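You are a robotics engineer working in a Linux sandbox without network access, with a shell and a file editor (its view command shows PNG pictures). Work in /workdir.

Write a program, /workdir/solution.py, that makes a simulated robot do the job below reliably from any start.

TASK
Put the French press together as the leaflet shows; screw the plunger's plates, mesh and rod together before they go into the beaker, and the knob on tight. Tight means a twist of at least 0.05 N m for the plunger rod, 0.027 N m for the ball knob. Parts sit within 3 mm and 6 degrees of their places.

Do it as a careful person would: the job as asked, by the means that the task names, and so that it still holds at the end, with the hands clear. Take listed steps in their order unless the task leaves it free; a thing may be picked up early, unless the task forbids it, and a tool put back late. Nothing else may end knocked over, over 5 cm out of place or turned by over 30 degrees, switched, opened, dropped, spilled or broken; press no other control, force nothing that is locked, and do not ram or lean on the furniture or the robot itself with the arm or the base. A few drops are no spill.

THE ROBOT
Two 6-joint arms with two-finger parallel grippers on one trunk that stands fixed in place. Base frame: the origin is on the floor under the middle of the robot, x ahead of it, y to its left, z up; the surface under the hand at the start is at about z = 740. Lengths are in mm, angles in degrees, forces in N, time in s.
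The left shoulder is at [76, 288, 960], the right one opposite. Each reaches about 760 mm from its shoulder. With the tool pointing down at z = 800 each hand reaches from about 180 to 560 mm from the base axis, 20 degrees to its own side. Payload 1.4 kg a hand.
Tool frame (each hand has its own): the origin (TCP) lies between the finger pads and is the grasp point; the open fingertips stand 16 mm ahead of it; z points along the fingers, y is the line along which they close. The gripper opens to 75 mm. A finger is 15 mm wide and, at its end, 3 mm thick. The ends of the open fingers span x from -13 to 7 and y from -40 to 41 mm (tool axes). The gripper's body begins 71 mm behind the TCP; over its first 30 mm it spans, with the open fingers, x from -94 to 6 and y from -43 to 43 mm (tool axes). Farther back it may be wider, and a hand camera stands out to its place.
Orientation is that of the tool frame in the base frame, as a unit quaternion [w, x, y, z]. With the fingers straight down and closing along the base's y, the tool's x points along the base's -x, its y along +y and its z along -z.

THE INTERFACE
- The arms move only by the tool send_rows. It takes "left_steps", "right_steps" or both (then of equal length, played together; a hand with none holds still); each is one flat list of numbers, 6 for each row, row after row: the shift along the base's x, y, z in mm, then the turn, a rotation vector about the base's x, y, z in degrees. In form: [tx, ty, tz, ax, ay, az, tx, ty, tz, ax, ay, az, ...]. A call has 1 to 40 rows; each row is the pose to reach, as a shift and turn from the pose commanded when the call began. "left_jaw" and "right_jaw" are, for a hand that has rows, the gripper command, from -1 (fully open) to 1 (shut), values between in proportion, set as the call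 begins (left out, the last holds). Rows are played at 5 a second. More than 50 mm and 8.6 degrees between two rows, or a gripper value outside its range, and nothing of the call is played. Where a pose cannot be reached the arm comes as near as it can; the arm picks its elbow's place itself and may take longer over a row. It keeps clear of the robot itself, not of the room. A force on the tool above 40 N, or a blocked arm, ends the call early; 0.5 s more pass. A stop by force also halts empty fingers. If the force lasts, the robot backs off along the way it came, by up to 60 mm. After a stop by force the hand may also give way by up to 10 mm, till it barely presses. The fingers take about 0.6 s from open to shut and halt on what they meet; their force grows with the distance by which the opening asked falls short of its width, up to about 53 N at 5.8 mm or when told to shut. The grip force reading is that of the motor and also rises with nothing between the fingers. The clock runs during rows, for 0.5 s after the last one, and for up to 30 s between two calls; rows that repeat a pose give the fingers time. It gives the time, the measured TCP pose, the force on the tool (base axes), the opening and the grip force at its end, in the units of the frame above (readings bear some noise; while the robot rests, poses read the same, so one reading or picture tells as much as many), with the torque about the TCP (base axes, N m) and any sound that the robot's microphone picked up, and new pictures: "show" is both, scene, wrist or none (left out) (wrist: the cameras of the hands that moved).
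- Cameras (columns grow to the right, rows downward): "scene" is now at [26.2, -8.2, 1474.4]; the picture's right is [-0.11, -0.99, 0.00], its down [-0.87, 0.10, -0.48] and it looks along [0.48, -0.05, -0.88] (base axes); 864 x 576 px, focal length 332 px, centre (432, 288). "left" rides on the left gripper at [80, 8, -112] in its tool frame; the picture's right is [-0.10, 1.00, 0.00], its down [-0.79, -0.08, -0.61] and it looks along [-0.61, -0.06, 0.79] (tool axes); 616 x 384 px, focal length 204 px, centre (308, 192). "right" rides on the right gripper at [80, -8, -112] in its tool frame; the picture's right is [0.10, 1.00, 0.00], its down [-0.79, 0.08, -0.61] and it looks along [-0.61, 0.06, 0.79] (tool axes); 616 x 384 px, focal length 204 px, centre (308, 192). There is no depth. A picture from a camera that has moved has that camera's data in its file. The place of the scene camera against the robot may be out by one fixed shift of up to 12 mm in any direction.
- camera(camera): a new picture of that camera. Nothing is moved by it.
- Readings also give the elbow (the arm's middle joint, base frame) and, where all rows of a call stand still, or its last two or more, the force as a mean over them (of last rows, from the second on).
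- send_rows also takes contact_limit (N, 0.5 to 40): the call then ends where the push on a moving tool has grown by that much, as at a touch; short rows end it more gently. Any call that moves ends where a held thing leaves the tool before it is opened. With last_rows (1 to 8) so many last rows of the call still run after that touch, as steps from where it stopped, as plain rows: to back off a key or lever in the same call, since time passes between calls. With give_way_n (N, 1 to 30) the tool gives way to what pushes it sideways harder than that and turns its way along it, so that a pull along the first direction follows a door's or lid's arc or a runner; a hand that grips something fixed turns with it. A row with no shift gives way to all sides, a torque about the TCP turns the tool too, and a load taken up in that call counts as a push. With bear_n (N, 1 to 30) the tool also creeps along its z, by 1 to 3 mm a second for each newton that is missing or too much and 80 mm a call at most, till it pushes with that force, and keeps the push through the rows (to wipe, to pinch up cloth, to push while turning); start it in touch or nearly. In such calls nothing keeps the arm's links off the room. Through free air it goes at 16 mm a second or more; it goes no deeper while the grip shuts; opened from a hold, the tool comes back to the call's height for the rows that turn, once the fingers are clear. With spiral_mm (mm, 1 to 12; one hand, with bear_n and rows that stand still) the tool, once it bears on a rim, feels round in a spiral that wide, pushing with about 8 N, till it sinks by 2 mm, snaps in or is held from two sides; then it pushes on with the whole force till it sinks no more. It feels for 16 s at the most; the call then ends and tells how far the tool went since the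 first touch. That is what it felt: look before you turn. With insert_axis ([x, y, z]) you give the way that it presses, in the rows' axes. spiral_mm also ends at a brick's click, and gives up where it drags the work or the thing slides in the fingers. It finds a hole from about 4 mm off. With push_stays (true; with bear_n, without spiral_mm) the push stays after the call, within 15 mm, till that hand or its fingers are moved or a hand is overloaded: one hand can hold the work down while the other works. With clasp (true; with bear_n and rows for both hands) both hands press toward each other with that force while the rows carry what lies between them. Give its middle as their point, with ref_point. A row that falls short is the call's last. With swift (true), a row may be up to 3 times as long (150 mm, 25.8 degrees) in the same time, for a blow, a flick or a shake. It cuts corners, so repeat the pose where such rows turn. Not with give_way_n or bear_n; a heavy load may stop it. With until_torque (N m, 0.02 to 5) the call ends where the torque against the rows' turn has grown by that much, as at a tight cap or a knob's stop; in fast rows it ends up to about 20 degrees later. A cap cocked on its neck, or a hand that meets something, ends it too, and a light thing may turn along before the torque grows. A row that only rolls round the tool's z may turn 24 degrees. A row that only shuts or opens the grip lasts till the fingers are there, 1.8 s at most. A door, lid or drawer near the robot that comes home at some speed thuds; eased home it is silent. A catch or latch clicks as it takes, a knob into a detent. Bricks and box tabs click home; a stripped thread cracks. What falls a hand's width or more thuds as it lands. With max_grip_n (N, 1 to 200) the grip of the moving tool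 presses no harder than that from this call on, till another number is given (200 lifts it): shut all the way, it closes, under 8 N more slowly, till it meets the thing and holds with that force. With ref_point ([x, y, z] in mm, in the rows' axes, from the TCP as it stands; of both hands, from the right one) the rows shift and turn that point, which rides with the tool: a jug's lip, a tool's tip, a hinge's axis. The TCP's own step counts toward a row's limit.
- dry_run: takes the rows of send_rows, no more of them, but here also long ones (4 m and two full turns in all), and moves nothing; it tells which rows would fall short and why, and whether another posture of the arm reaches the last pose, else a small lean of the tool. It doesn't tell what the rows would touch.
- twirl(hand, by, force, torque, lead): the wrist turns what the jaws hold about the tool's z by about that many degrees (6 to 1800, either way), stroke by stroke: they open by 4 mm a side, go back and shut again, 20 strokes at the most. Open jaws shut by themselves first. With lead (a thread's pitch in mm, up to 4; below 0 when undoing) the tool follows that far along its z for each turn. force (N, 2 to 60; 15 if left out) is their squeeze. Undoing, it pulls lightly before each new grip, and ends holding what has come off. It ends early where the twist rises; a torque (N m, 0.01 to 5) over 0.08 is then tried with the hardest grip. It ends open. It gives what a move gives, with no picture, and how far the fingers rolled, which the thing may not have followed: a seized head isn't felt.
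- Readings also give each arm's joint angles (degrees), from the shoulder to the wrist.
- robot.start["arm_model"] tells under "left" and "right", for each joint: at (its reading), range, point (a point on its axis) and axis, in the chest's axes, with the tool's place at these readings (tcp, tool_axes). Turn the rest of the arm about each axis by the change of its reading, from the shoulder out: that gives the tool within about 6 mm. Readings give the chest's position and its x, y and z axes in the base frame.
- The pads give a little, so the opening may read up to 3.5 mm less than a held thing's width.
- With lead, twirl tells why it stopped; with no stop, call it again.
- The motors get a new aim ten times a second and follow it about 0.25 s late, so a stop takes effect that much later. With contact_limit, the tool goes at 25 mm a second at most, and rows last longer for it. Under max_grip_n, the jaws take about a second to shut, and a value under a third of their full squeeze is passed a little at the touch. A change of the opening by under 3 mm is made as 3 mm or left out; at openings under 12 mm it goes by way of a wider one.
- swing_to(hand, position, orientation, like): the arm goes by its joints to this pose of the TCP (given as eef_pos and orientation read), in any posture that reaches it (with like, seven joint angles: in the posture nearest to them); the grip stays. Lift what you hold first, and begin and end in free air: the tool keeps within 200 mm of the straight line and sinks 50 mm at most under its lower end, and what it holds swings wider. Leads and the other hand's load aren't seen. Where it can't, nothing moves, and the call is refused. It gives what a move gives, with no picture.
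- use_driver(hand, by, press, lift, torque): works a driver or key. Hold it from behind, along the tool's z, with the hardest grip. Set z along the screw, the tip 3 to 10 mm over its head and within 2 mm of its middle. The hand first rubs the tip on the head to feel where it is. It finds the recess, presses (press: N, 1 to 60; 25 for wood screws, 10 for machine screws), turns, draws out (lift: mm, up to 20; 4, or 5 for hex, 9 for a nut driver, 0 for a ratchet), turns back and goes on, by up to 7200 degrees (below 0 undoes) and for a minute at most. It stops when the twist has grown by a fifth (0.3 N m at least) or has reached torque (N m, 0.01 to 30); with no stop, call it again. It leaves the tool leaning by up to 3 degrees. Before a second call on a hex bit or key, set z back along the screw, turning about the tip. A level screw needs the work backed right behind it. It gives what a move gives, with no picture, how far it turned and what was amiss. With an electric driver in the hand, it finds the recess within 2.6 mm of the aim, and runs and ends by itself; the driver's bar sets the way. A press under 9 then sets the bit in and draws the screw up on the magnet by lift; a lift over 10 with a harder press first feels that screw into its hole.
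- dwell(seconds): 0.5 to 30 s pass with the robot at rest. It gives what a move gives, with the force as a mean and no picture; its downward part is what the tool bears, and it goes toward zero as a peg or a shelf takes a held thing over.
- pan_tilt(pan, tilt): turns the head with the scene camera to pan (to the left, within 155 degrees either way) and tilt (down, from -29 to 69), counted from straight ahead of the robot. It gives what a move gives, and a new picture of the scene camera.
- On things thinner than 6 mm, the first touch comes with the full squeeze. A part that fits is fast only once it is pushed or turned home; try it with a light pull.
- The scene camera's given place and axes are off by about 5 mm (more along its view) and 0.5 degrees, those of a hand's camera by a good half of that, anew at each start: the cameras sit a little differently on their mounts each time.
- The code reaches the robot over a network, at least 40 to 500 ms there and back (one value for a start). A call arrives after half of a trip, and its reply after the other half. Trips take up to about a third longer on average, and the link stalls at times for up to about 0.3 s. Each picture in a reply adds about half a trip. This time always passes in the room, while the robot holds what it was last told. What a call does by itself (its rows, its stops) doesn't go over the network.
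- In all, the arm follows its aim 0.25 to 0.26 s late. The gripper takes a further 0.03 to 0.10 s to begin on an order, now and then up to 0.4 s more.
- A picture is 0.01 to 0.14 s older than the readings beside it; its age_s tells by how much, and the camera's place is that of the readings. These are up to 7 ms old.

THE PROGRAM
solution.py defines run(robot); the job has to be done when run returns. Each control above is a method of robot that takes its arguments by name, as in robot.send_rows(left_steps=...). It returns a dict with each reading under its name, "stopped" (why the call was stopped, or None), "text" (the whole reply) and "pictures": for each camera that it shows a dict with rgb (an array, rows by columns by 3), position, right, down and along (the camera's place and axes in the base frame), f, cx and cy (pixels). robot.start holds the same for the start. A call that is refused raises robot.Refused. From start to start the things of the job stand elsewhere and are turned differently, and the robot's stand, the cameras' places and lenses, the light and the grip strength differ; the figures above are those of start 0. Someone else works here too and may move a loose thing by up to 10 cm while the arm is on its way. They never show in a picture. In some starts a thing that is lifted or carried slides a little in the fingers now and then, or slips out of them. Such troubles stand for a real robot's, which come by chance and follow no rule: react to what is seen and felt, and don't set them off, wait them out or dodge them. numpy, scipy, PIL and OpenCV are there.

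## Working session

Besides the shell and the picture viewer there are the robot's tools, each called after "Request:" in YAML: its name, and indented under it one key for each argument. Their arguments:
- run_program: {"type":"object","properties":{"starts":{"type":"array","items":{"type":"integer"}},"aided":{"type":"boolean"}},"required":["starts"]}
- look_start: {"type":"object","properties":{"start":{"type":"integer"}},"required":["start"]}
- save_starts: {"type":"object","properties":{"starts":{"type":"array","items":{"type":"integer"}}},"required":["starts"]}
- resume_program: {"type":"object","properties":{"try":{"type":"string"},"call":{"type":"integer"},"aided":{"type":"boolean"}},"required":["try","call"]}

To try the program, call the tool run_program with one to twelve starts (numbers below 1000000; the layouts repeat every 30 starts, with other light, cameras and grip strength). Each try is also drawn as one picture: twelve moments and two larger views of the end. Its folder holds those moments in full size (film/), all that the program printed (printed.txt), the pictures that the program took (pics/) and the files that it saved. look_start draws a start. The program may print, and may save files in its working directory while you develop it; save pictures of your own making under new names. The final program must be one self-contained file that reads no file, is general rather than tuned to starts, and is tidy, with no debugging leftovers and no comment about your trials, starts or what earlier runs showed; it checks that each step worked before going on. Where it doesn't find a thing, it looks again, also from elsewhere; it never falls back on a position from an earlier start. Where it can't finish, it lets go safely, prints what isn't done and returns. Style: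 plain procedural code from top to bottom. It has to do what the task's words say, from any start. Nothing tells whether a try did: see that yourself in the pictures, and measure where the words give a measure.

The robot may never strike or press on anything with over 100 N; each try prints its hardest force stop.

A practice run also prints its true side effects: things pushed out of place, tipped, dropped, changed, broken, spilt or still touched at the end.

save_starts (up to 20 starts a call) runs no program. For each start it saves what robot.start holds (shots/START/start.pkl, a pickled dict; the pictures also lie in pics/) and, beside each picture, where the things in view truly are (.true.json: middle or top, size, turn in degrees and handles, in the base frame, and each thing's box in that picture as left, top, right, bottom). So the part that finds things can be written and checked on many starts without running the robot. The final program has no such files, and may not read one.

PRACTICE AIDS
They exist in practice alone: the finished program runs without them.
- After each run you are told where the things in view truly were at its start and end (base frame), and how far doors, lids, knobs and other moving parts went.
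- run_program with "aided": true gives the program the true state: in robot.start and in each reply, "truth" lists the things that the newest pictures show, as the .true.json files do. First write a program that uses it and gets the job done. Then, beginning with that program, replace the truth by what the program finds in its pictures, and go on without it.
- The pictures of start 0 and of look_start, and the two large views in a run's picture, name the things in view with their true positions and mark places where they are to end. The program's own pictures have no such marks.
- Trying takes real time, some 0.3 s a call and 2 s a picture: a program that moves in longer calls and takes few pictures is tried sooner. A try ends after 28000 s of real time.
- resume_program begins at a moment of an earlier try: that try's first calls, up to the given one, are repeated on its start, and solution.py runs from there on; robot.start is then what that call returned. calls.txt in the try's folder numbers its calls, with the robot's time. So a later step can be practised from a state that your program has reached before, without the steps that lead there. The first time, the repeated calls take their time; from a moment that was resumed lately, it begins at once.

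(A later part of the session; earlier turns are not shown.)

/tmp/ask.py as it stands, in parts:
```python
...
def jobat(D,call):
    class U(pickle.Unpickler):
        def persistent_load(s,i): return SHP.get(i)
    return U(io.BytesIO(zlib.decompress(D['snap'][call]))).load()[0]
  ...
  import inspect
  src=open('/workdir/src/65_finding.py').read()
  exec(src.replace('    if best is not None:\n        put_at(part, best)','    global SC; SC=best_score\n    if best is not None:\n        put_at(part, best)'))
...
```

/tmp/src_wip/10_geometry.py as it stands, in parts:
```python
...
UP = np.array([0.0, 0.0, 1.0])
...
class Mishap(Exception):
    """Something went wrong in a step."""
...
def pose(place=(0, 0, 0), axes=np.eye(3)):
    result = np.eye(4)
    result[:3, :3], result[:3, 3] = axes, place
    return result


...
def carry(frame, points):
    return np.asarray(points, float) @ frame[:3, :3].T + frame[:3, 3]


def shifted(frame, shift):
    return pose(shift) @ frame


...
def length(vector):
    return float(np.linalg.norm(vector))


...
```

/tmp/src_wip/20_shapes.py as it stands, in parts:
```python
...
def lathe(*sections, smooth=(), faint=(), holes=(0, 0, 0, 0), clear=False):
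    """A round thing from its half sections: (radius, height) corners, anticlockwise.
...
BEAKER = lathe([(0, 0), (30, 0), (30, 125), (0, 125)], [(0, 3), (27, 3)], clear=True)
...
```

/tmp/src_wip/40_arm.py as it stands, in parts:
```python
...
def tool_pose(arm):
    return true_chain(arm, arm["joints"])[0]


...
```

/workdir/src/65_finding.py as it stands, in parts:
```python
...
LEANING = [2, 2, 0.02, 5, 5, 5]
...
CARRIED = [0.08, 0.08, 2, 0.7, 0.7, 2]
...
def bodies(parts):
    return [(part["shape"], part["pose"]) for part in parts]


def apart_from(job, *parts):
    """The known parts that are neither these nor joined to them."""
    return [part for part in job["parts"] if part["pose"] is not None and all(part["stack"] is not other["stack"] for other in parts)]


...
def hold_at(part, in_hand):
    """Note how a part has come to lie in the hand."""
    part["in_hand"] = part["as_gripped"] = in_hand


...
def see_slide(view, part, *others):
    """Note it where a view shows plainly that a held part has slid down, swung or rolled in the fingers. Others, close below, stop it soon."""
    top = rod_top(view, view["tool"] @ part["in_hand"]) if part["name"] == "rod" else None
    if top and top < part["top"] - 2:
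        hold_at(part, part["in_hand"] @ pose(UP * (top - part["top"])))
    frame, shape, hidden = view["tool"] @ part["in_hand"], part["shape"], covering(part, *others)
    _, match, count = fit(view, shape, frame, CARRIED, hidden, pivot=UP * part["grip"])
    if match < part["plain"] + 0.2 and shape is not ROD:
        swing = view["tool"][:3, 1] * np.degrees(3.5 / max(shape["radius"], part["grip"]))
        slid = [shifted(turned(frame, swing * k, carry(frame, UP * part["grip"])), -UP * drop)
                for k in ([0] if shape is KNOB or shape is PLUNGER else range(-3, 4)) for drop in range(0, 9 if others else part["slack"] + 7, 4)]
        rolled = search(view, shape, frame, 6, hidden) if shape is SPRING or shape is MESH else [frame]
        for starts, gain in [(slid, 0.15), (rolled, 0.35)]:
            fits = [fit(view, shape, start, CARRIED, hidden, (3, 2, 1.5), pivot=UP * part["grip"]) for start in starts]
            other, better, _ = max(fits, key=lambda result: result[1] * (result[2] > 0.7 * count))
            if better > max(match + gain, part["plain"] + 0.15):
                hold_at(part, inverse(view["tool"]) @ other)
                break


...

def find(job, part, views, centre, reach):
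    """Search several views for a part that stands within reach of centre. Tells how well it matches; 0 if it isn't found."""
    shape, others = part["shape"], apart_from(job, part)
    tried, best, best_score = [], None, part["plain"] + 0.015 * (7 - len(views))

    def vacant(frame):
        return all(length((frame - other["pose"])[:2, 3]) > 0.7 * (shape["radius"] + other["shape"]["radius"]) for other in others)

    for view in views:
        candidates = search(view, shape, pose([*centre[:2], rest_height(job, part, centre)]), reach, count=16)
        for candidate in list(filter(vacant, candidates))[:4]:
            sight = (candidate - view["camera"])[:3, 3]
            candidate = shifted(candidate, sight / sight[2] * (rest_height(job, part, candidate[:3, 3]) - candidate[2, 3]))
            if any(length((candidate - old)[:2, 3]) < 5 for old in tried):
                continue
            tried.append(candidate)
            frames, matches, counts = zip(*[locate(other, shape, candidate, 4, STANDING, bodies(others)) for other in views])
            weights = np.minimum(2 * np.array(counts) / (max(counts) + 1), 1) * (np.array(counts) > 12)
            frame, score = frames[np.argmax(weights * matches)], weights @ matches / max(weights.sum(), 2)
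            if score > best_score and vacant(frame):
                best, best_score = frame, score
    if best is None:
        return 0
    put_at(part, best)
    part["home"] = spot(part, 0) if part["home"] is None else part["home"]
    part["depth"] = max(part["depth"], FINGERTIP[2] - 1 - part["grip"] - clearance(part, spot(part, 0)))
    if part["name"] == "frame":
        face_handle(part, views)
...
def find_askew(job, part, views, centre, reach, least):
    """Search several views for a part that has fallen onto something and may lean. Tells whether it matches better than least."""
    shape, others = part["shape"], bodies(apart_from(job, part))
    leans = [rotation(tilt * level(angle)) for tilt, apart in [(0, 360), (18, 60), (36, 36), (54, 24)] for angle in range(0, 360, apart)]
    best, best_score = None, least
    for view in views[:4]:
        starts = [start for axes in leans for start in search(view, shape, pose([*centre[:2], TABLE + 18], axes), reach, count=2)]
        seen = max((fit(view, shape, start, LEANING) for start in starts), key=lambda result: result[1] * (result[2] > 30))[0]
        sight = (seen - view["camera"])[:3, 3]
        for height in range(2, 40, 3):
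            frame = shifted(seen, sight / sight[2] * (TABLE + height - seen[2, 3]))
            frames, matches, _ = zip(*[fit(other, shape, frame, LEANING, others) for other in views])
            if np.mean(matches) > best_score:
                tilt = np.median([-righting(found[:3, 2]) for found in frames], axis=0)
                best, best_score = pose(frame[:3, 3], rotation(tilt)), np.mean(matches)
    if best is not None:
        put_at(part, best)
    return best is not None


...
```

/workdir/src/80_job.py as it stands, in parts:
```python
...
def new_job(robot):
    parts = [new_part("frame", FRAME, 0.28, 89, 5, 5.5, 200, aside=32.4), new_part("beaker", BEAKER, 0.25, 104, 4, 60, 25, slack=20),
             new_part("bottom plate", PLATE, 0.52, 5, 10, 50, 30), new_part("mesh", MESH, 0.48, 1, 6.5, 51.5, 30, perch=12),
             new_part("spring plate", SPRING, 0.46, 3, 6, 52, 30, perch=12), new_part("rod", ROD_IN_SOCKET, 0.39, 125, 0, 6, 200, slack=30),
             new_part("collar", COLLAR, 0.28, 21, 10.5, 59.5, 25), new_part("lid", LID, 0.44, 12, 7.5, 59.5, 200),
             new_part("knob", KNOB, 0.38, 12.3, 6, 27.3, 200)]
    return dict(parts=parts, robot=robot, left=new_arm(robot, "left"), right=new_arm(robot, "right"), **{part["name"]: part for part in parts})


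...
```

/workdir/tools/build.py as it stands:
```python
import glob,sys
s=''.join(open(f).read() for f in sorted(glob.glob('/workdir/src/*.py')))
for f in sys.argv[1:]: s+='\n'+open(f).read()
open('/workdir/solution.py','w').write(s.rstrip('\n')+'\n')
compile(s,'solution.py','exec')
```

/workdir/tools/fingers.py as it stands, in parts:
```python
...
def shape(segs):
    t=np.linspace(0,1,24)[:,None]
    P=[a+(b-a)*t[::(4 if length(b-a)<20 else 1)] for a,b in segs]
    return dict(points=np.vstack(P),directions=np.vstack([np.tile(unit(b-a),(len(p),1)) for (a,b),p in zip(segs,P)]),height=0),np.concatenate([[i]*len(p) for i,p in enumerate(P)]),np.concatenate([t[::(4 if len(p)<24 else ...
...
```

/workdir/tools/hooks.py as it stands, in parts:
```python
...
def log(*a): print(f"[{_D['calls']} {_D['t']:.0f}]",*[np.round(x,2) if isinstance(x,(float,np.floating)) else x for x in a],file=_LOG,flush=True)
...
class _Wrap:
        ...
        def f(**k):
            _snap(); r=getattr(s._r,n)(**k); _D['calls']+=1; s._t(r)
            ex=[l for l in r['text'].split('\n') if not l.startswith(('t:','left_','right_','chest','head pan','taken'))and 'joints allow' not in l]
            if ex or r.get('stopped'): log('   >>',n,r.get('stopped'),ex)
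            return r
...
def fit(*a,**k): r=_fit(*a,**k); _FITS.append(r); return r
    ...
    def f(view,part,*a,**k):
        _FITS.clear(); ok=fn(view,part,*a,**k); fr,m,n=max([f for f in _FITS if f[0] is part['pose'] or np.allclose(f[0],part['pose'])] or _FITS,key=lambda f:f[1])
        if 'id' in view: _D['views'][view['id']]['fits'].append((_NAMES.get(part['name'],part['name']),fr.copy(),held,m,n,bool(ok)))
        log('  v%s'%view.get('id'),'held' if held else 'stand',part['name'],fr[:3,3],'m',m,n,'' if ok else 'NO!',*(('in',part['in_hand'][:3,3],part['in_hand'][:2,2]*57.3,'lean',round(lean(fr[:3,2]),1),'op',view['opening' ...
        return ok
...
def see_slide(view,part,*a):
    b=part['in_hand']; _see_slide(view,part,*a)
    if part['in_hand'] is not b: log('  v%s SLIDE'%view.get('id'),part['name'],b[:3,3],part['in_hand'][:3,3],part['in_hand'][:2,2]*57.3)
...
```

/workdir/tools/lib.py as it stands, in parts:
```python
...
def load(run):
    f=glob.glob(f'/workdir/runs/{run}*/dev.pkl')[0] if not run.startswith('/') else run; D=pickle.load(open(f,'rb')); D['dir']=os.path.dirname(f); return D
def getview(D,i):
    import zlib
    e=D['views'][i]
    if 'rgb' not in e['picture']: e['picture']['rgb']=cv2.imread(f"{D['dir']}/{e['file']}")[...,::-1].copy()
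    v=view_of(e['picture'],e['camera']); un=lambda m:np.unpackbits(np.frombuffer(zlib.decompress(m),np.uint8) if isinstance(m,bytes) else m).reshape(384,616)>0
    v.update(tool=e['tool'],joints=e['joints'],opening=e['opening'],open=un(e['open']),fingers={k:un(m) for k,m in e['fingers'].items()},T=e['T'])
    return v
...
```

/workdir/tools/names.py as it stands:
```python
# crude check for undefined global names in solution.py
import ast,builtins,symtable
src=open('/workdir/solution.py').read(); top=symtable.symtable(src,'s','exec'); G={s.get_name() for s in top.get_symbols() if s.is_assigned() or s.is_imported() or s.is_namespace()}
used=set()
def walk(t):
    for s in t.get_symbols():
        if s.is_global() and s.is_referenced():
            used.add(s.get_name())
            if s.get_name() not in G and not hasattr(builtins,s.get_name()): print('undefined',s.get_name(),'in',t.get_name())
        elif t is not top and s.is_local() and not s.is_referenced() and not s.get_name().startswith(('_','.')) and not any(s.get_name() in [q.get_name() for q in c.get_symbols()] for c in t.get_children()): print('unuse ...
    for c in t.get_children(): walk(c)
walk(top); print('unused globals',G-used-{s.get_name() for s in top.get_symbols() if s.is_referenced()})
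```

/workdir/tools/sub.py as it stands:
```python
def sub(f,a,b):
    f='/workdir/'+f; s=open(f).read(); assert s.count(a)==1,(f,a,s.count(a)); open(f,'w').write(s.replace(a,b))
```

```bash
cd /workdir && cat > /tmp/bk.py <<'E'
__name__='x'; exec(open('/tmp/ask.py').read())
import time
D=load('042_start168')
for vid,call in [(33,83),(34,84),(35,86),(36,91)]:
    job=jobat(D,call); p=job['beaker']; v=getview(D,vid); p['slack']=30
    fr=v['tool']@p['in_hand']
    print(vid,'matches by drop',[round(fit(v,BEAKER,shifted(fr,-UP*d),CARRIED,(),(3,2,1.5),pivot=UP*104)[1],2) for d in range(0,40,4)])
    b=p['in_hand']; t=time.time(); see_slide(v,p,*([job['frame']] if vid>34 else [])); print('   ',b[:3,3],p['in_hand'][:3,3],(v['tool']@p['in_hand'])[:3,3],v['T']['glass beaker']['foot_top_z'],round(time.time()-t,1))
E
python3 /tmp/bk.py; grep -h "held beaker" runs/03[6-9]*/log.txt | grep -E " v3[2-5] " | awk '{for(i=1;i<=NF;i++) if($i=="m") print $3, $(i+1)}' | sort -k1,1 -k2,2n | awk '{a[$1]=a[$1]" "$2} END{for(k in a) print k, a[k]}'
```

```text
33 matches by drop [0.3, 0.3, 0.31, 0.31, 0.34, 0.4, 0.29, 0.47, 0.47, 0.42]
    [  3.96   0.62 107.35] [  1.87   1.84 136.29] [ 490.11 -359.39  755.54] [755.0, 882.0] 1.4
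34 matches by drop [0.36, 0.37, 0.34, 0.37, 0.37, 0.42, 0.45, 0.46, 0.44, 0.28]
    [  2.88   1.65 107.16] [  2.88   1.65 107.16] [333.23  -1.05 872.34] [842.0, 970.0] 1.5
35 matches by drop [0.46, 0.46, 0.46, 0.48, 0.49, 0.49, 0.51, 0.58, 0.56, 0.5]
    [  2.14   2.25 106.58] [  2.14   2.25 106.58] [308.34 -27.8  845.75] [815.0, 941.0] 0.0
36 matches by drop [0.45, 0.37, 0.45, 0.47, 0.46, 0.47, 0.48, 0.57, 0.55, 0.46]
    [  1.84   2.01 106.78] [  1.84   2.01 106.78] [308.83 -27.42 843.86] [814.0, 939.0] 0.7
v32  0.35 0.39 0.4 0.42 0.43 0.45 0.45 0.46 0.46 0.46 0.47 0.47 0.47 0.47 0.48 0.5 0.51 0.51 0.52 0.52 0.54 0.54 0.54 0.54 0.54 0.55 0.55 0.56 0.56 0.57 0.57 0.57 0.57 0.57 0.59 0.6 0.61 0.61 0.62 0.62 0.64 0.67 0.68 0.7 0.72
v33  0.37 0.38 0.4 0.41 0.42 0.43 0.46 0.47 0.47 0.47 0.48 0.48 0.49 0.5 0.5 0.51 0.52 0.52 0.53 0.53 0.54 0.54 0.54 0.54 0.55 0.55 0.55 0.55 0.56 0.56 0.57 0.57 0.57 0.57 0.57 0.58 0.58 0.58 0.59 0.61 0.63 0.64 0.67 0.68 0.71
v34  0.31 0.34 0.38 0.41 0.41 0.43 0.43 0.43 0.43 0.44 0.44 0.44 0.48 0.48 0.48 0.49 0.49 0.49 0.49 0.51 0.52 0.52 0.53 0.54 0.55 0.55 0.55 0.55 0.55 0.56 0.57 0.58 0.58 0.59 0.6 0.62 0.62 0.62 0.62 0.63 0.64 0.65 0.65 0.66 0.68
v35  0.36 0.43 0.45 0.46 0.46 0.47 0.47 0.47 0.48 0.49 0.49 0.5 0.5 0.5 0.5 0.51 0.51 0.52 0.52 0.52 0.53 0.54 0.54 0.55 0.56 0.56 0.56 0.56 0.57 0.58 0.58 0.58 0.58 0.59 0.59 0.6 0.6 0.61 0.61 0.61 0.63 0.63 0.63 0.65 0.65 0.65 0.67
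```

```bash
cd /workdir && cat > /tmp/bk2.py <<'E'
__name__='x'; exec(open('/tmp/ask.py').read())
RIMS=lathe([(30,0)],[(27,3)],[(30,125)],[(27,125)],clear=True)
RIMS2=lathe([(30,0)],[(27,3)],[(30,125)],clear=True)
def prof(v,sh,fr,drops): return np.array([fit(v,sh,shifted(fr,-UP*d),CARRIED,(),(3,2,1.5),pivot=UP*104)[1] for d in drops])
D=load('042_start168')
for vid,call in [(33,83),(34,84),(35,86)]:
    job=jobat(D,call); p=job['beaker']; v=getview(D,vid); fr=v['tool']@p['in_hand']
    for sh in (RIMS,RIMS2): print(vid,prof(v,sh,fr,range(0,40,4)))
R=[]
for run in sorted(glob.glob('/workdir/runs/03[6-9]*/dev.pkl')+glob.glob('/workdir/runs/04[12]*/dev.pkl')):
    if '042_start168' in run: continue
    D=load(run); ids=[i for i,e in enumerate(D['views'][:45]) if any(f[0]=='glass beaker' and f[2] for f in e['fits'])][1:3]
    for i in ids:
        v=getview(D,i); fr=[f[1] for f in D['views'][i]['fits'] if f[0]=='glass beaker' and f[2]][-1]
        r=[]
        for sh in (BEAKER,RIMS,RIMS2):
            P=prof(v,sh,fr,range(-28,37,4)); r+=[P[7],P[9:].max()-P[7],P[7]-P[:4].max()]
        R.append(r)
R=np.array(R); print(len(R)); 
for k,n in enumerate(['full','rims','rims2']): print(n,'true',np.percentile(R[:,3*k],[0,5,50]),'false gain',np.percentile(R[:,3*k+1],[50,95,100]),'true gain',np.percentile(R[:,3*k+2],[0,5,25,50]))
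E
time python3 /tmp/bk2.py
```

```text
33 [0.13 0.13 0.15 0.16 0.21 0.24 0.28 0.4  0.32 0.26]
33 [0.14 0.12 0.16 0.18 0.25 0.28 0.3  0.4  0.4  0.27]
34 [0.23 0.25 0.2  0.26 0.27 0.36 0.41 0.44 0.35 0.34]
34 [0.23 0.25 0.21 0.26 0.29 0.39 0.42 0.49 0.33 0.33]
35 [0.34 0.35 0.32 0.33 0.31 0.34 0.34 0.37 0.46 0.31]
35 [0.4  0.42 0.36 0.39 0.38 0.38 0.39 0.52 0.48 0.4 ]
120
full true [0.34 0.4  0.54] false gain [-0.16 -0.09 -0.03] true gain [0.05 0.12 0.17 0.21]
rims true [0.27 0.32 0.43] false gain [-0.18 -0.09 -0.04] true gain [0.08 0.15 0.2  0.24]
rims2 true [0.31 0.36 0.5 ] false gain [-0.23 -0.14 -0.07] true gain [0.13 0.16 0.22 0.27]
real	1m51.422s
user	1m50.328s
sys	0m0.716s
```

```bash
cd /workdir && python3 - <<'E'
exec(open('tools/sub.py').read())
f='src/65_finding.py'
sub(f,'''        for starts, gain in [(slid, 0.15), (rolled, 0.35)]:''','''        least = 0.06 if shape is BEAKER and not others else 0.15  # the beaker's sides match at any height
        for starts, gain in [(slid, least), (rolled, 0.35)]:''')
sub(f,'''max(match + gain, part["plain"] + 0.15)''','''max(match + gain, part["plain"] + least)''')
sub('src/80_job.py','60, 25, slack=20)','60, 25, slack=30)')
sub(f,'''def find(job, part, views, centre, reach):''','''def vacant(part, frame, others):
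    """Whether a part in this pose keeps out of the others."""
    return all(length((frame - other["pose"])[:2, 3]) > 0.7 * (part["shape"]["radius"] + other["shape"]["radius"]) for other in others)


def find(job, part, views, centre, reach):''')
sub(f,'''(7 - len(views))

    def vacant(frame):
        return all(length((frame - other["pose"])[:2, 3]) > 0.7 * (shape["radius"] + other["shape"]["radius"]) for other in others)

''','''(7 - len(views))
''')
sub(f,'''list(filter(vacant, candidates))[:4]''','''[frame for frame in candidates if vacant(part, frame, others)][:4]''')
sub(f,'''score > best_score and vacant(frame)''','''score > best_score and vacant(part, frame, others)''')
sub(f,'''    shape, others = part["shape"], bodies(apart_from(job, part))
''','''    shape, others = part["shape"], apart_from(job, part)
    large = [other for other in others if other["name"] != "knob"]
''')
sub(f,'''axes), reach, count=2)]
        seen = max((fit(view, shape, start, LEANING) for start in starts), key=lambda result: result[1] * (result[2] > 30))[0]
''','''axes), reach, count=3)]
        fits = [fit(view, shape, start, LEANING) for start in starts]
        seen = max(fits, key=lambda result: result[1] * (result[2] > 30) * vacant(part, result[0], large))[0]
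''')
sub(f,'''LEANING, others) for other in views])
            if np.mean(matches) > best_score:''','''LEANING, bodies(others)) for other in views])
            if np.mean(matches) > best_score and vacant(part, frame, large):''')
E
cat > /tmp/bk3.py <<'E'
__name__='x'; exec(open('/tmp/ask.py').read())
rng=np.random.default_rng(0); R=[]
for run in sorted(glob.glob('/workdir/runs/03[6-9]*/dev.pkl')+glob.glob('/workdir/runs/04[12]*/dev.pkl'))[int(sys.argv[1])::2]:
    if '042_start168' in run: continue
    D=load(run); ids=[i for i,e in enumerate(D['views'][:45]) if any(f[0]=='glass beaker' and f[2] for f in e['fits'])][1:3]
    for i in ids:
        v=getview(D,i); job=jobat(D,D['views'][i]['call']-1); p=job['beaker']; p['slack']=30; b=p['in_hand']
        see_slide(v,p); false=length((p['in_hand']-b)[:3,3])
        d=rng.uniform(8,30); hold_at(p,b@pose(UP*d)); m=fit(v,BEAKER,v['tool']@p['in_hand'],CARRIED,(),pivot=UP*104)[1]; see_slide(v,p); left=length((p['in_hand']-b)[:3,3])
        R.append((false,left))
        if false>0 or left>4: print(run.split('/')[-2],i,'false %.1f'%false,'d %.0f left %.1f m %.2f'%(d,left,m))
print(len(R))
E
python3 /tmp/bk3.py 0 > /tmp/o0 & python3 /tmp/bk3.py 1; wait; cat /tmp/o0
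```

```text
036_start123 34 false 0.0 d 8 left 8.4 m 0.43
038_start150 34 false 3.4 d 17 left 1.0 m 0.28
60
036_start124 34 false 0.0 d 24 left 7.7 m 0.14
037_start154 33 false 0.0 d 23 left 4.1 m 0.29
038_start142 34 false 0.0 d 30 left 29.6 m 0.44
038_start151 34 false 0.0 d 15 left 14.8 m 0.48
039_start162 33 false 2.5 d 17 left 2.8 m 0.28
039_start162 34 false 0.0 d 28 left 27.6 m 0.32
042_start166 33 false 1.8 d 15 left 1.8 m 0.26
042_start172 37 false 0.0 d 26 left 25.5 m 0.48
60
```

```bash
cd /workdir && cat > exp/drops3.py <<'E'
_CUT=[None]; _DONE=set()
_plain_send=send
def send(arm,path,*a,**k):
    if _CUT[0] is not None and arm['load'] and len(path)>8:
        n=_CUT[0]; _CUT[0]=None
        _plain_send(arm,path[:n])
        log('DROP at',carry(tool_pose(arm),arm['load']['in_hand'][:3,3]))
        _plain_send(arm,path[n:n+3],opening=75)
        raise Mishap('forced drop')
    return _plain_send(arm,path,*a,**k)
_plain_bring=bring
def bring(job,arm,*a):
    n=arm['load']['name']; rng=np.random.default_rng(int(abs(job['robot'].start['left_eef_pos'][0])*100)+len(n))
    if n not in _DONE and (n=='lid' or n=='collar' and rng.random()<0.4): _CUT[0]=int(rng.integers(3,8))
    _DONE.add(n)
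    return _plain_bring(job,arm,*a)
E
python3 tools/build.py exp/drops3.py tools/hooks.py; python3 tools/names.py | grep -v unused
```

```text
undefined STATE in restore
undefined STATE_CALL in restore
```

Request:
run_program:
  starts: [179,180,181,182,183,184,185,186,187,188,189,168]
  aided: true

```text
start 179: the program ran to its end; ended at 1434 s after 726 calls; force stops 0; side effects: none; picture: runs/043_start179/film.png
truly, at the start (base frame, mm): copper frame middle [544.0, 8.0, 789.0], turned 85.0 degrees; glass beaker middle [562.0, -241.0, 806.0], turned -83.0 degrees; bottom plate middle [455.0, 340.0, 759.0], turned -90.0 degrees; mesh disc middle [545.0, 340.0, 757.0], turned -90.0 degrees; spring plate middle [545.0, 250.0, 759.0], turned -90.0 degrees; strainer collar middle [550.0, -146.0, 756.0], turned -83.0 degrees; copper lid middle [467.0, -253.0, 757.0], turned -83.0 degrees; plunger rod middle [455.0, 250.0, 821.0], turned -90.0 degrees; ball knob middle [455.0, -158.0, 757.0], turned -83.0 degrees; red napkin middle [461.0, -526.0, 756.0], its own corners [[426.0, -499.0, 741.0], [473.0, -447.0, 752.0], [559.0, -495.0, 766.0], [399.0, -622.0, 741.0]], 32% lying open; blue tray middle [500.0, 295.0, 752.0], turned -90.0 degrees; teal tray middle [509.0, -200.0, 747.0], turned -83.0 degrees
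truly, at the end (base frame, mm): copper frame middle [338.0, -20.0, 789.0], turned 104.0 degrees; glass beaker middle [343.0, -41.0, 812.0], turned -54.0 degrees; mesh disc middle [342.0, -41.0, 765.0], turned -54.0 degrees; spring plate middle [343.0, -42.0, 769.0], turned -42.0 degrees; strainer collar middle [342.0, -40.0, 871.0], turned -61.0 degrees; copper lid middle [342.0, -41.0, 890.0], turned -53.0 degrees; plunger rod middle [342.0, -42.0, 849.0], turned -123.0 degrees; ball knob middle [342.0, -42.0, 930.0], turned -151.0 degrees; red napkin middle [461.0, -526.0, 756.0], its own corners [[426.0, -499.0, 741.0], [473.0, -447.0, 752.0], [559.0, -495.0, 766.0], [399.0, -622.0, 741.0]], 32% lying open; blue tray middle [499.0, 295.0, 752.0], turned -90.0 degrees; teal tray middle [509.0, -200.0, 747.0], turned -83.0 degrees
forced drop
forced drop
The French press is together.

start 180: the program ran to its end; ended at 1312 s after 632 calls; force stops 0; side effects: none; picture: runs/043_start180/film.png
truly, at the start (base frame, mm): copper frame middle [453.0, -30.0, 789.0], turned 11.0 degrees; glass beaker middle [469.0, -290.0, 806.0], turned -84.0 degrees; bottom plate middle [331.0, 288.0, 759.0], turned -91.0 degrees; mesh disc middle [420.0, 286.0, 757.0], turned -91.0 degrees; spring plate middle [418.0, 196.0, 759.0], turned -91.0 degrees; strainer collar middle [459.0, -195.0, 756.0], turned -84.0 degrees; copper lid middle [374.0, -300.0, 757.0], turned -84.0 degrees; plunger rod middle [328.0, 198.0, 821.0], turned -91.0 degrees; ball knob middle [363.0, -205.0, 757.0], turned -84.0 degrees; blue tray middle [374.0, 242.0, 752.0], turned -91.0 degrees; teal tray middle [416.0, -247.0, 747.0], turned -84.0 degrees; leaflet middle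 [709.0, -2.0, 873.0], turned -108.0 degrees
truly, at the end (base frame, mm): copper frame middle [317.0, -16.0, 789.0], turned 23.0 degrees; glass beaker middle [297.0, -25.0, 812.0], turned -39.0 degrees; mesh disc middle [298.0, -26.0, 765.0], turned -168.0 degrees; spring plate middle [297.0, -27.0, 769.0], turned -111.0 degrees; strainer collar middle [298.0, -26.0, 871.0], turned -56.0 degrees; copper lid middle [297.0, -27.0, 890.0], turned 24.0 degrees; plunger rod middle [297.0, -26.0, 849.0], turned -162.0 degrees; ball knob middle [297.0, -26.0, 930.0], turned -145.0 degrees; red napkin middle [361.0, -576.0, 756.0], its own corners [[326.0, -549.0, 741.0], [373.0, -497.0, 752.0], [459.0, -545.0, 766.0], [299.0, -672.0, 741.0]], 32% lying open; blue tray middle [373.0, 243.0, 752.0], turned -91.0 degrees; teal tray middle [416.0, -247.0, 747.0], turned -84.0 degrees
forced drop
The French press is together.

start 181: the program ran to its end; ended at 1437 s after 709 calls; force stops 0; side effects: none; picture: runs/043_start181/film.png
truly, at the start (base frame, mm): copper frame middle [441.0, -111.0, 789.0], turned -139.0 degrees; glass beaker middle [427.0, -406.0, 806.0], turned -99.0 degrees; bottom plate middle [355.0, 190.0, 759.0], turned -90.0 degrees; mesh disc middle [445.0, 190.0, 757.0], turned -90.0 degrees; spring plate middle [445.0, 100.0, 759.0], turned -90.0 degrees; strainer collar middle [443.0, -311.0, 756.0], turned -99.0 degrees; copper lid middle [333.0, -391.0, 757.0], turned -99.0 degrees; plunger rod middle [355.0, 100.0, 821.0], turned -90.0 degrees; ball knob middle [348.0, -296.0, 757.0], turned -99.0 degrees; teal tray middle [388.0, -351.0, 747.0], turned -99.0 degrees; blue tray middle [400.0, 145.0, 752.0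], turned -90.0 degrees; leaflet middle [688.0, -106.0, 873.0], turned -104.0 degrees; red napkin middle [361.0, -676.0, 756.0], its own corners [[326.0, -649.0, 741.0], [373.0, -597.0, 752.0], [459.0, -645.0, 766.0], [299.0, -772.0, 741.0]], 32% lying open
truly, at the end (base frame, mm): copper frame middle [292.0, -38.0, 789.0], turned -119.0 degrees; glass beaker middle [302.0, -19.0, 812.0], turned -38.0 degrees; bottom plate middle [303.0, -21.0, 769.0], turned -101.0 degrees; mesh disc middle [303.0, -20.0, 765.0], turned -43.0 degrees; spring plate middle [302.0, -21.0, 769.0], turned -49.0 degrees; strainer collar middle [303.0, -20.0, 871.0], turned -55.0 degrees; copper lid middle [302.0, -21.0, 890.0], turned -68.0 degrees; plunger rod middle [303.0, -21.0, 849.0], turned -112.0 degrees; ball knob middle [303.0, -21.0, 930.0], turned -139.0 degrees; teal tray middle [388.0, -351.0, 747.0], turned -99.0 degrees; red napkin middle [361.0, -676.0, 756.0], its own corners [[326.0, -649.0, 741.0], [373.0, -597.0, 752.0], [459.0, -645.0, 766.0], [299.0, -772.0, 741.0]], 32% lying open; blue tray middle [400.0, 146.0, 752.0], turned -90.0 degrees
forced drop
forced drop
The French press is together.

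start 182: the program ran to its end; ended at 1567 s after 676 calls; force stops 0; side effects: none; picture: runs/043_start182/film.png
truly, at the start (base frame, mm): copper frame middle [546.0, -38.0, 789.0], turned 54.0 degrees; glass beaker middle [494.0, -337.0, 806.0], turned -83.0 degrees; bottom plate middle [455.0, 240.0, 759.0], turned -90.0 degrees; mesh disc middle [545.0, 240.0, 757.0], turned -90.0 degrees; spring plate middle [545.0, 150.0, 759.0], turned -90.0 degrees; strainer collar middle [483.0, -242.0, 756.0], turned -83.0 degrees; copper lid middle [399.0, -349.0, 757.0], turned -83.0 degrees; plunger rod middle [455.0, 150.0, 821.0], turned -90.0 degrees; ball knob middle [388.0, -254.0, 757.0], turned -83.0 degrees; teal tray middle [441.0, -296.0, 747.0], turned -83.0 degrees; blue tray middle [500.0, 195.0, 752.0], turned -90.0 degrees
truly, at the end (base frame, mm): copper frame middle [338.0, -11.0, 789.0], turned 83.0 degrees; glass beaker middle [335.0, -32.0, 812.0], turned -40.0 degrees; bottom plate middle [334.0, -33.0, 769.0], turned -102.0 degrees; mesh disc middle [334.0, -34.0, 765.0], turned -124.0 degrees; spring plate middle [334.0, -33.0, 769.0], turned -35.0 degrees; strainer collar middle [334.0, -33.0, 871.0], turned -65.0 degrees; copper lid middle [334.0, -33.0, 890.0], turned -4.0 degrees; plunger rod middle [334.0, -33.0, 849.0], turned -112.0 degrees; ball knob middle [334.0, -33.0, 930.0], turned -140.0 degrees; red napkin middle [461.0, -626.0, 756.0], its own corners [[426.0, -599.0, 741.0], [473.0, -547.0, 752.0], [559.0, -595.0, 766.0], [399.0, -722.0, 741.0]], 32% lying open; teal tray middle [441.0, -296.0, 747.0], turned -83.0 degrees; blue tray middle [500.0, 195.0, 752.0], turned -90.0 degrees
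forced drop
forced drop
The French press is together.

start 183: the program ran to its end; ended at 1463 s after 693 calls; force stops 0; side effects: none; picture: runs/043_start183/film.png
truly, at the start (base frame, mm): copper frame middle [407.0, -31.0, 789.0], turned 70.0 degrees; glass beaker middle [486.0, -291.0, 806.0], turned -93.0 degrees; bottom plate middle [355.0, 290.0, 759.0], turned -90.0 degrees; mesh disc middle [445.0, 290.0, 757.0], turned -90.0 degrees; spring plate middle [445.0, 200.0, 759.0], turned -90.0 degrees; strainer collar middle [492.0, -195.0, 756.0], turned -93.0 degrees; copper lid middle [390.0, -285.0, 757.0], turned -93.0 degrees; plunger rod middle [355.0, 200.0, 821.0], turned -90.0 degrees; ball knob middle [396.0, -190.0, 757.0], turned -93.0 degrees; teal tray middle [441.0, -240.0, 747.0], turned -93.0 degrees; blue tray middle [400.0, 245.0, 752.0], turned -90.0 degrees
truly, at the end (base frame, mm): copper frame middle [305.0, -2.0, 789.0], turned 82.0 degrees; glass beaker middle [302.0, -23.0, 812.0], turned -51.0 degrees; bottom plate middle [301.0, -23.0, 769.0], turned -125.0 degrees; mesh disc middle [301.0, -24.0, 765.0], turned -140.0 degrees; spring plate middle [301.0, -24.0, 769.0], turned -82.0 degrees; strainer collar middle [302.0, -24.0, 871.0], turned -60.0 degrees; copper lid middle [301.0, -24.0, 890.0], turned 7.0 degrees; plunger rod middle [301.0, -23.0, 849.0], turned -132.0 degrees; ball knob middle [301.0, -23.0, 930.0], turned -141.0 degrees; red napkin middle [361.0, -576.0, 756.0], its own corners [[326.0, -549.0, 741.0], [373.0, -497.0, 752.0], [459.0, -544.0, 766.0], [299.0, -671.0, 741.0]], 32% lying open; blue tray middle [400.0, 245.0, 752.0], turned -90.0 degrees; teal tray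 middle [441.0, -240.0, 747.0], turned -93.0 degrees
forced drop
The French press is together.

start 184: the program ran to its end; ended at 1543 s after 644 calls; force stops 0; side effects: none; picture: runs/043_start184/film.png
truly, at the start (base frame, mm): copper frame middle [570.0, 16.0, 789.0], turned -14.0 degrees; glass beaker middle [576.0, -262.0, 806.0], turned -98.0 degrees; bottom plate middle [432.0, 341.0, 759.0], turned -90.0 degrees; mesh disc middle [522.0, 342.0, 757.0], turned -90.0 degrees; spring plate middle [522.0, 252.0, 759.0], turned -90.0 degrees; strainer collar middle [590.0, -167.0, 756.0], turned -98.0 degrees; copper lid middle [481.0, -248.0, 757.0], turned -98.0 degrees; plunger rod middle [432.0, 251.0, 821.0], turned -90.0 degrees; ball knob middle [495.0, -153.0, 757.0], turned -98.0 degrees; red napkin middle [461.0, -526.0, 756.0], its own corners [[426.0, -499.0, 741.0], [473.0, -447.0, 752.0], [559.0, -495.0, 766.0], [399.0, -622.0, 741.0]], 32% lying open; blue tray middle [477.0, 296.0, 752.0], turned -90.0 degrees; teal tray middle [536.0, -207.0, 747.0], turned -98.0 degrees
truly, at the end (base frame, mm): copper frame middle [358.0, -28.0, 789.0], turned -23.0 degrees; glass beaker middle [338.0, -20.0, 812.0], turned -62.0 degrees; bottom plate middle [337.0, -21.0, 769.0], turned -107.0 degrees; mesh disc middle [338.0, -21.0, 765.0], turned -105.0 degrees; spring plate middle [337.0, -21.0, 769.0], turned -50.0 degrees; strainer collar middle [337.0, -19.0, 871.0], turned -70.0 degrees; copper lid middle [337.0, -20.0, 890.0], turned -31.0 degrees; plunger rod middle [337.0, -21.0, 849.0], turned -116.0 degrees; ball knob middle [337.0, -21.0, 930.0], turned -169.0 degrees; red napkin middle [461.0, -526.0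, 756.0], its own corners [[426.0, -499.0, 741.0], [473.0, -447.0, 752.0], [559.0, -495.0, 766.0], [399.0, -622.0, 741.0]], 32% lying open; blue tray middle [474.0, 297.0, 752.0], turned -90.0 degrees; teal tray middle [536.0, -207.0, 747.0], turned -98.0 degrees
forced drop
The French press is together.

start 185: the program ran to its end; ended at 1789 s after 812 calls; force stops 1, the hardest at 40 N; side effects: none; picture: runs/043_start185/film.png
truly, at the start (base frame, mm): copper frame middle [497.0, -15.0, 789.0], turned 102.0 degrees; glass beaker middle [469.0, -375.0, 806.0], turned -126.0 degrees; bottom plate middle [405.0, 240.0, 759.0], turned -90.0 degrees; mesh disc middle [495.0, 240.0, 757.0], turned -90.0 degrees; spring plate middle [495.0, 150.0, 759.0], turned -90.0 degrees; strainer collar middle [525.0, -297.0, 756.0], turned -126.0 degrees; copper lid middle [391.0, -319.0, 757.0], turned -126.0 degrees; plunger rod middle [405.0, 150.0, 821.0], turned -90.0 degrees; ball knob middle [447.0, -241.0, 757.0], turned -126.0 degrees; red napkin middle [411.0, -626.0, 756.0], its own corners [[376.0, -599.0, 741.0], [423.0, -547.0, 752.0], [509.0, -595.0, 766.0], [349.0, -722.0, 741.0]], 32% lying open; teal tray middle [458.0, -308.0, 747.0], turned -126.0 degrees; blue tray middle [450.0, 195.0, 752.0], turned -90.0 degrees
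truly, at the end (base frame, mm): copper frame middle [283.0, -12.0, 789.0], turned 123.0 degrees; glass beaker middle [294.0, -30.0, 812.0], turned -76.0 degrees; mesh disc middle [293.0, -31.0, 765.0], turned -113.0 degrees; spring plate middle [294.0, -32.0, 769.0], turned -59.0 degrees; strainer collar middle [294.0, -30.0, 871.0], turned -82.0 degrees; copper lid middle [293.0, -31.0, 893.0], turned -106.0 degrees; plunger rod middle [293.0, -31.0, 849.0], turned -121.0 degrees; ball knob middle [293.0, -31.0, 930.0], turned 170.0 degrees; red napkin middle [411.0, -626.0, 756.0], its own corners [[376.0, -599.0, 741.0], [423.0, -547.0, 752.0], [509.0, -595.0, 766.0], [349.0, -722.0, 741.0]], 32% lying open; teal tray middle [458.0, -308.0, 747.0], turned -126.0 degrees; blue tray middle [450.0, 195.0, 752.0], turned -90.0 degrees
forced drop
the right arm was stopped: stopped in row 4 (right hand): the force on the tool passed its limit at 40 N (the readings are from after the stop); the commanded pose is now the measured one
the lid isn't seen under the hand
the lid isn't seen under the hand
the lid isn't seen under the hand
the lid isn't seen under the hand
Not done: screwing the knob tight

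start 186: the program ran to its end; ended at 1592 s after 671 calls; force stops 0; side effects: none; picture: runs/043_start186/film.png
truly, at the start (base frame, mm): copper frame middle [488.0, -72.0, 789.0], turned 160.0 degrees; glass beaker middle [497.0, -309.0, 806.0], turned -96.0 degrees; bottom plate middle [420.0, 292.0, 759.0], turned -91.0 degrees; mesh disc middle [510.0, 290.0, 757.0], turned -91.0 degrees; spring plate middle [508.0, 200.0, 759.0], turned -91.0 degrees; strainer collar middle [507.0, -213.0, 756.0], turned -96.0 degrees; copper lid middle [402.0, -299.0, 757.0], turned -96.0 degrees; plunger rod middle [418.0, 202.0, 821.0], turned -91.0 degrees; ball knob middle [411.0, -204.0, 757.0], turned -96.0 degrees; teal tray middle [454.0, -256.0, 747.0], turned -96.0 degrees; blue tray middle [464.0, 246.0, 752.0], turned -91.0 degrees
truly, at the end (base frame, mm): copper frame middle [295.0, -31.0, 789.0], turned -170.0 degrees; glass beaker middle [315.0, -28.0, 812.0], turned -54.0 degrees; mesh disc middle [315.0, -30.0, 765.0], turned -138.0 degrees; spring plate middle [315.0, -30.0, 769.0], turned -67.0 degrees; strainer collar middle [315.0, -29.0, 871.0], turned -42.0 degrees; copper lid middle [315.0, -29.0, 890.0], turned 14.0 degrees; plunger rod middle [315.0, -30.0, 849.0], turned -132.0 degrees; ball knob middle [315.0, -30.0, 930.0], turned -157.0 degrees; red napkin middle [411.0, -576.0, 756.0], its own corners [[376.0, -549.0, 741.0], [423.0, -497.0, 752.0], [509.0, -544.0, 766.0], [349.0, -671.0, 741.0]], 32% lying open; teal tray middle [454.0, -256.0, 747.0], turned -96.0 degrees; blue tray middle [464.0, 246.0, 752.0], turned -91.0 degrees
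forced drop
forced drop
The French press is together.

start 187: the program ran to its end; ended at 1591 s after 750 calls; force stops 0; side effects: none; picture: runs/043_start187/film.png
truly, at the start (base frame, mm): copper frame middle [477.0, -114.0, 789.0], turned 63.0 degrees; glass beaker middle [450.0, -407.0, 806.0], turned -102.0 degrees; bottom plate middle [405.0, 190.0, 759.0], turned -90.0 degrees; mesh disc middle [495.0, 190.0, 757.0], turned -90.0 degrees; spring plate middle [495.0, 100.0, 759.0], turned -90.0 degrees; strainer collar middle [471.0, -313.0, 756.0], turned -102.0 degrees; copper lid middle [356.0, -386.0, 757.0], turned -102.0 degrees; plunger rod middle [405.0, 100.0, 821.0], turned -90.0 degrees; ball knob middle [377.0, -292.0, 757.0], turned -102.0 degrees; red napkin middle [411.0, -676.0, 756.0], its own corners [[376.0, -649.0, 741.0], [423.0, -597.0, 752.0], [509.0, -645.0, 766.0], [349.0, -772.0, 741.0]], 32% lying open; teal tray middle [414.0, -350.0, 747.0], turned -102.0 degrees; blue tray middle [450.0, 145.0, 752.0], turned -90.0 degrees
truly, at the end (base frame, mm): copper frame middle [306.0, -1.0, 789.0], turned 92.0 degrees; glass beaker middle [307.0, -22.0, 812.0], turned -43.0 degrees; bottom plate middle [306.0, -23.0, 769.0], turned -133.0 degrees; mesh disc middle [306.0, -23.0, 765.0], turned -68.0 degrees; spring plate middle [306.0, -23.0, 769.0], turned -81.0 degrees; strainer collar middle [306.0, -23.0, 871.0], turned -114.0 degrees; copper lid middle [306.0, -23.0, 890.0], turned -33.0 degrees; plunger rod middle [306.0, -23.0, 849.0], turned -140.0 degrees; ball knob middle [306.0, -23.0, 930.0], turned -151.0 degrees; teal tray middle [414.0, -350.0, 747.0], turned -102.0 degrees;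 red napkin middle [411.0, -676.0, 756.0], its own corners [[376.0, -649.0, 741.0], [423.0, -597.0, 752.0], [509.0, -645.0, 766.0], [349.0, -772.0, 741.0]], 32% lying open; blue tray middle [450.0, 146.0, 752.0], turned -90.0 degrees
forced drop
forced drop
The French press is together.

start 188: the program ran to its end; ended at 2040 s after 919 calls; force stops 0; side effects: none; picture: runs/043_start188/film.png
truly, at the start (base frame, mm): copper frame middle [512.0, -45.0, 789.0], turned -53.0 degrees; glass beaker middle [510.0, -365.0, 806.0], turned -112.0 degrees; bottom plate middle [459.0, 239.0, 759.0], turned -91.0 degrees; mesh disc middle [549.0, 237.0, 757.0], turned -91.0 degrees; spring plate middle [547.0, 147.0, 759.0], turned -91.0 degrees; strainer collar middle [546.0, -276.0, 756.0], turned -112.0 degrees; copper lid middle [421.0, -329.0, 757.0], turned -112.0 degrees; plunger rod middle [457.0, 149.0, 821.0], turned -91.0 degrees; ball knob middle [457.0, -240.0, 757.0], turned -112.0 degrees; red napkin middle [461.0, -626.0, 756.0], its own corners [[426.0, -599.0, 741.0], [473.0, -547.0, 752.0], [559.0, -595.0, 766.0], [399.0, -722.0, 741.0]], 32% lying open; blue tray middle [503.0, 193.0, 752.0], turned -91.0 degrees; teal tray middle [483.0, -303.0, 747.0], turned -112.0 degrees
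truly, at the end (base frame, mm): copper frame middle [345.0, -40.0, 789.0], turned -45.0 degrees; glass beaker middle [329.0, -24.0, 812.0], turned -64.0 degrees; bottom plate middle [329.0, -26.0, 769.0], turned -104.0 degrees; mesh disc middle [328.0, -26.0, 765.0], turned -99.0 degrees; spring plate middle [328.0, -26.0, 769.0], turned -35.0 degrees; strainer collar middle [328.0, -25.0, 871.0], turned -72.0 degrees; copper lid middle [328.0, -25.0, 893.0], turned -83.0 degrees; plunger rod middle [329.0, -26.0, 849.0], turned -117.0 degrees; ball knob middle [329.0, -26.0, 930.0], turned -175.0 degrees; red napkin middle [461.0, -626.0, 756.0], its own corners [[426.0, -599.0, 741.0], [473.0, -547.0, 752.0], [559.0, -595.0, 766.0], [399.0, -722.0, 741.0]], 32% lying open; teal tray middle [483.0, -303.0, 747.0], turned -112.0 degrees; blue tray middle [503.0, 192.0, 752.0], turned -92.0 degrees
forced drop
the lid is not to be seen
the lid is not to be seen
The French press is together.

start 189: the program ran to its end; ended at 1137 s after 478 calls; force stops 2, the hardest at 40 N; side effects: none; picture: runs/043_start189/film.png
truly, at the start (base frame, mm): copper frame middle [513.0, -117.0, 789.0], turned -140.0 degrees; glass beaker middle [435.0, -425.0, 806.0], turned -121.0 degrees; bottom plate middle [412.0, 187.0, 759.0], turned -87.0 degrees; mesh disc middle [502.0, 191.0, 757.0], turned -87.0 degrees; spring plate middle [506.0, 101.0, 759.0], turned -87.0 degrees; strainer collar middle [484.0, -342.0, 756.0], turned -121.0 degrees; copper lid middle [353.0, -375.0, 757.0], turned -121.0 degrees; plunger rod middle [416.0, 97.0, 821.0], turned -87.0 degrees; ball knob middle [402.0, -293.0, 757.0], turned -121.0 degrees; teal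 tray middle [418.0, -359.0, 747.0], turned -121.0 degrees; blue tray middle [459.0, 144.0, 752.0], turned -87.0 degrees; leaflet middle [758.0, -133.0, 873.0], turned -88.0 degrees
truly, at the end (base frame, mm): copper frame middle [292.0, -39.0, 789.0], turned -118.0 degrees; glass beaker middle [302.0, -21.0, 812.0], turned -54.0 degrees; mesh disc middle [301.0, -21.0, 765.0], turned 92.0 degrees; spring plate middle [301.0, -21.0, 769.0], turned 71.0 degrees; strainer collar middle [446.0, -200.0, 768.0], turned -63.0 degrees; copper lid middle [353.0, -375.0, 757.0], turned -121.0 degrees; plunger rod middle [301.0, -21.0, 849.0], turned 26.0 degrees; ball knob middle [402.0, -293.0, 757.0], turned -121.0 degrees; teal tray middle [418.0, -359.0, 747.0], turned -121.0 degrees; red napkin middle [411.0, -676.0, 756.0], its own corners [[376.0, -649.0, 741.0], [423.0, -597.0, 752.0], [509.0, -645.0, 766.0], [349.0, -772.0, 741.0]], 32% lying open; blue tray middle [459.0, 144.0, 752.0], turned -88.0 degrees
forced drop
the right arm was stopped: stopped in row 17 (right hand): the force on the tool passed its limit at 40 N (the readings are from after the stop); the commanded pose is now the measured one
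the right arm was stopped: stopped in row 21 (right hand): the force on the tool passed its limit at 40 N (the readings are from after the stop); the commanded pose is now the measured one
the right hand doesn't reach [ 799. -155.  835.]
Not done: the collar in the beaker; the lid on the collar; the knob on the rod; screwing the knob tight

start 168: the program ran to its end; ended at 1540 s after 791 calls; force stops 0; side effects: none; picture: runs/043_start168/film.png
truly, at the start (base frame, mm): copper frame middle [521.0, -35.0, 789.0], turned -149.0 degrees; glass beaker middle [490.0, -360.0, 806.0], turned -97.0 degrees; bottom plate middle [405.0, 240.0, 759.0], turned -90.0 degrees; mesh disc middle [495.0, 240.0, 757.0], turned -90.0 degrees; spring plate middle [495.0, 150.0, 759.0], turned -90.0 degrees; strainer collar middle [502.0, -265.0, 756.0], turned -97.0 degrees; copper lid middle [395.0, -349.0, 757.0], turned -97.0 degrees; plunger rod middle [405.0, 150.0, 821.0], turned -90.0 degrees; ball knob middle [406.0, -254.0, 757.0], turned -97.0 degrees; teal tray middle [448.0, -307.0, 747.0], turned -97.0 degrees; blue tray middle [450.0, 195.0, 752.0], turned -90.0 degrees
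truly, at the end (base frame, mm): copper frame middle [291.0, -43.0, 789.0], turned -135.0 degrees; glass beaker middle [305.0, -28.0, 812.0], turned -44.0 degrees; bottom plate middle [305.0, -29.0, 769.0], turned -84.0 degrees; mesh disc middle [305.0, -30.0, 765.0], turned -98.0 degrees; spring plate middle [304.0, -29.0, 769.0], turned -44.0 degrees; strainer collar middle [305.0, -28.0, 871.0], turned -53.0 degrees; copper lid middle [304.0, -29.0, 890.0], turned -29.0 degrees; plunger rod middle [305.0, -29.0, 849.0], turned -83.0 degrees; ball knob middle [305.0, -29.0, 930.0], turned -143.0 degrees; red napkin middle [411.0, -626.0, 756.0], its own corners [[376.0, -599.0, 741.0], [423.0, -547.0, 752.0], [509.0, -595.0, 766.0], [349.0, -722.0, 741.0]], 32% lying open; teal tray middle [448.0, -307.0, 747.0], turned -97.0 degrees; blue tray middle [450.0, 195.0, 752.0], turned -90.0 degrees
forced drop
The French press is together.
```

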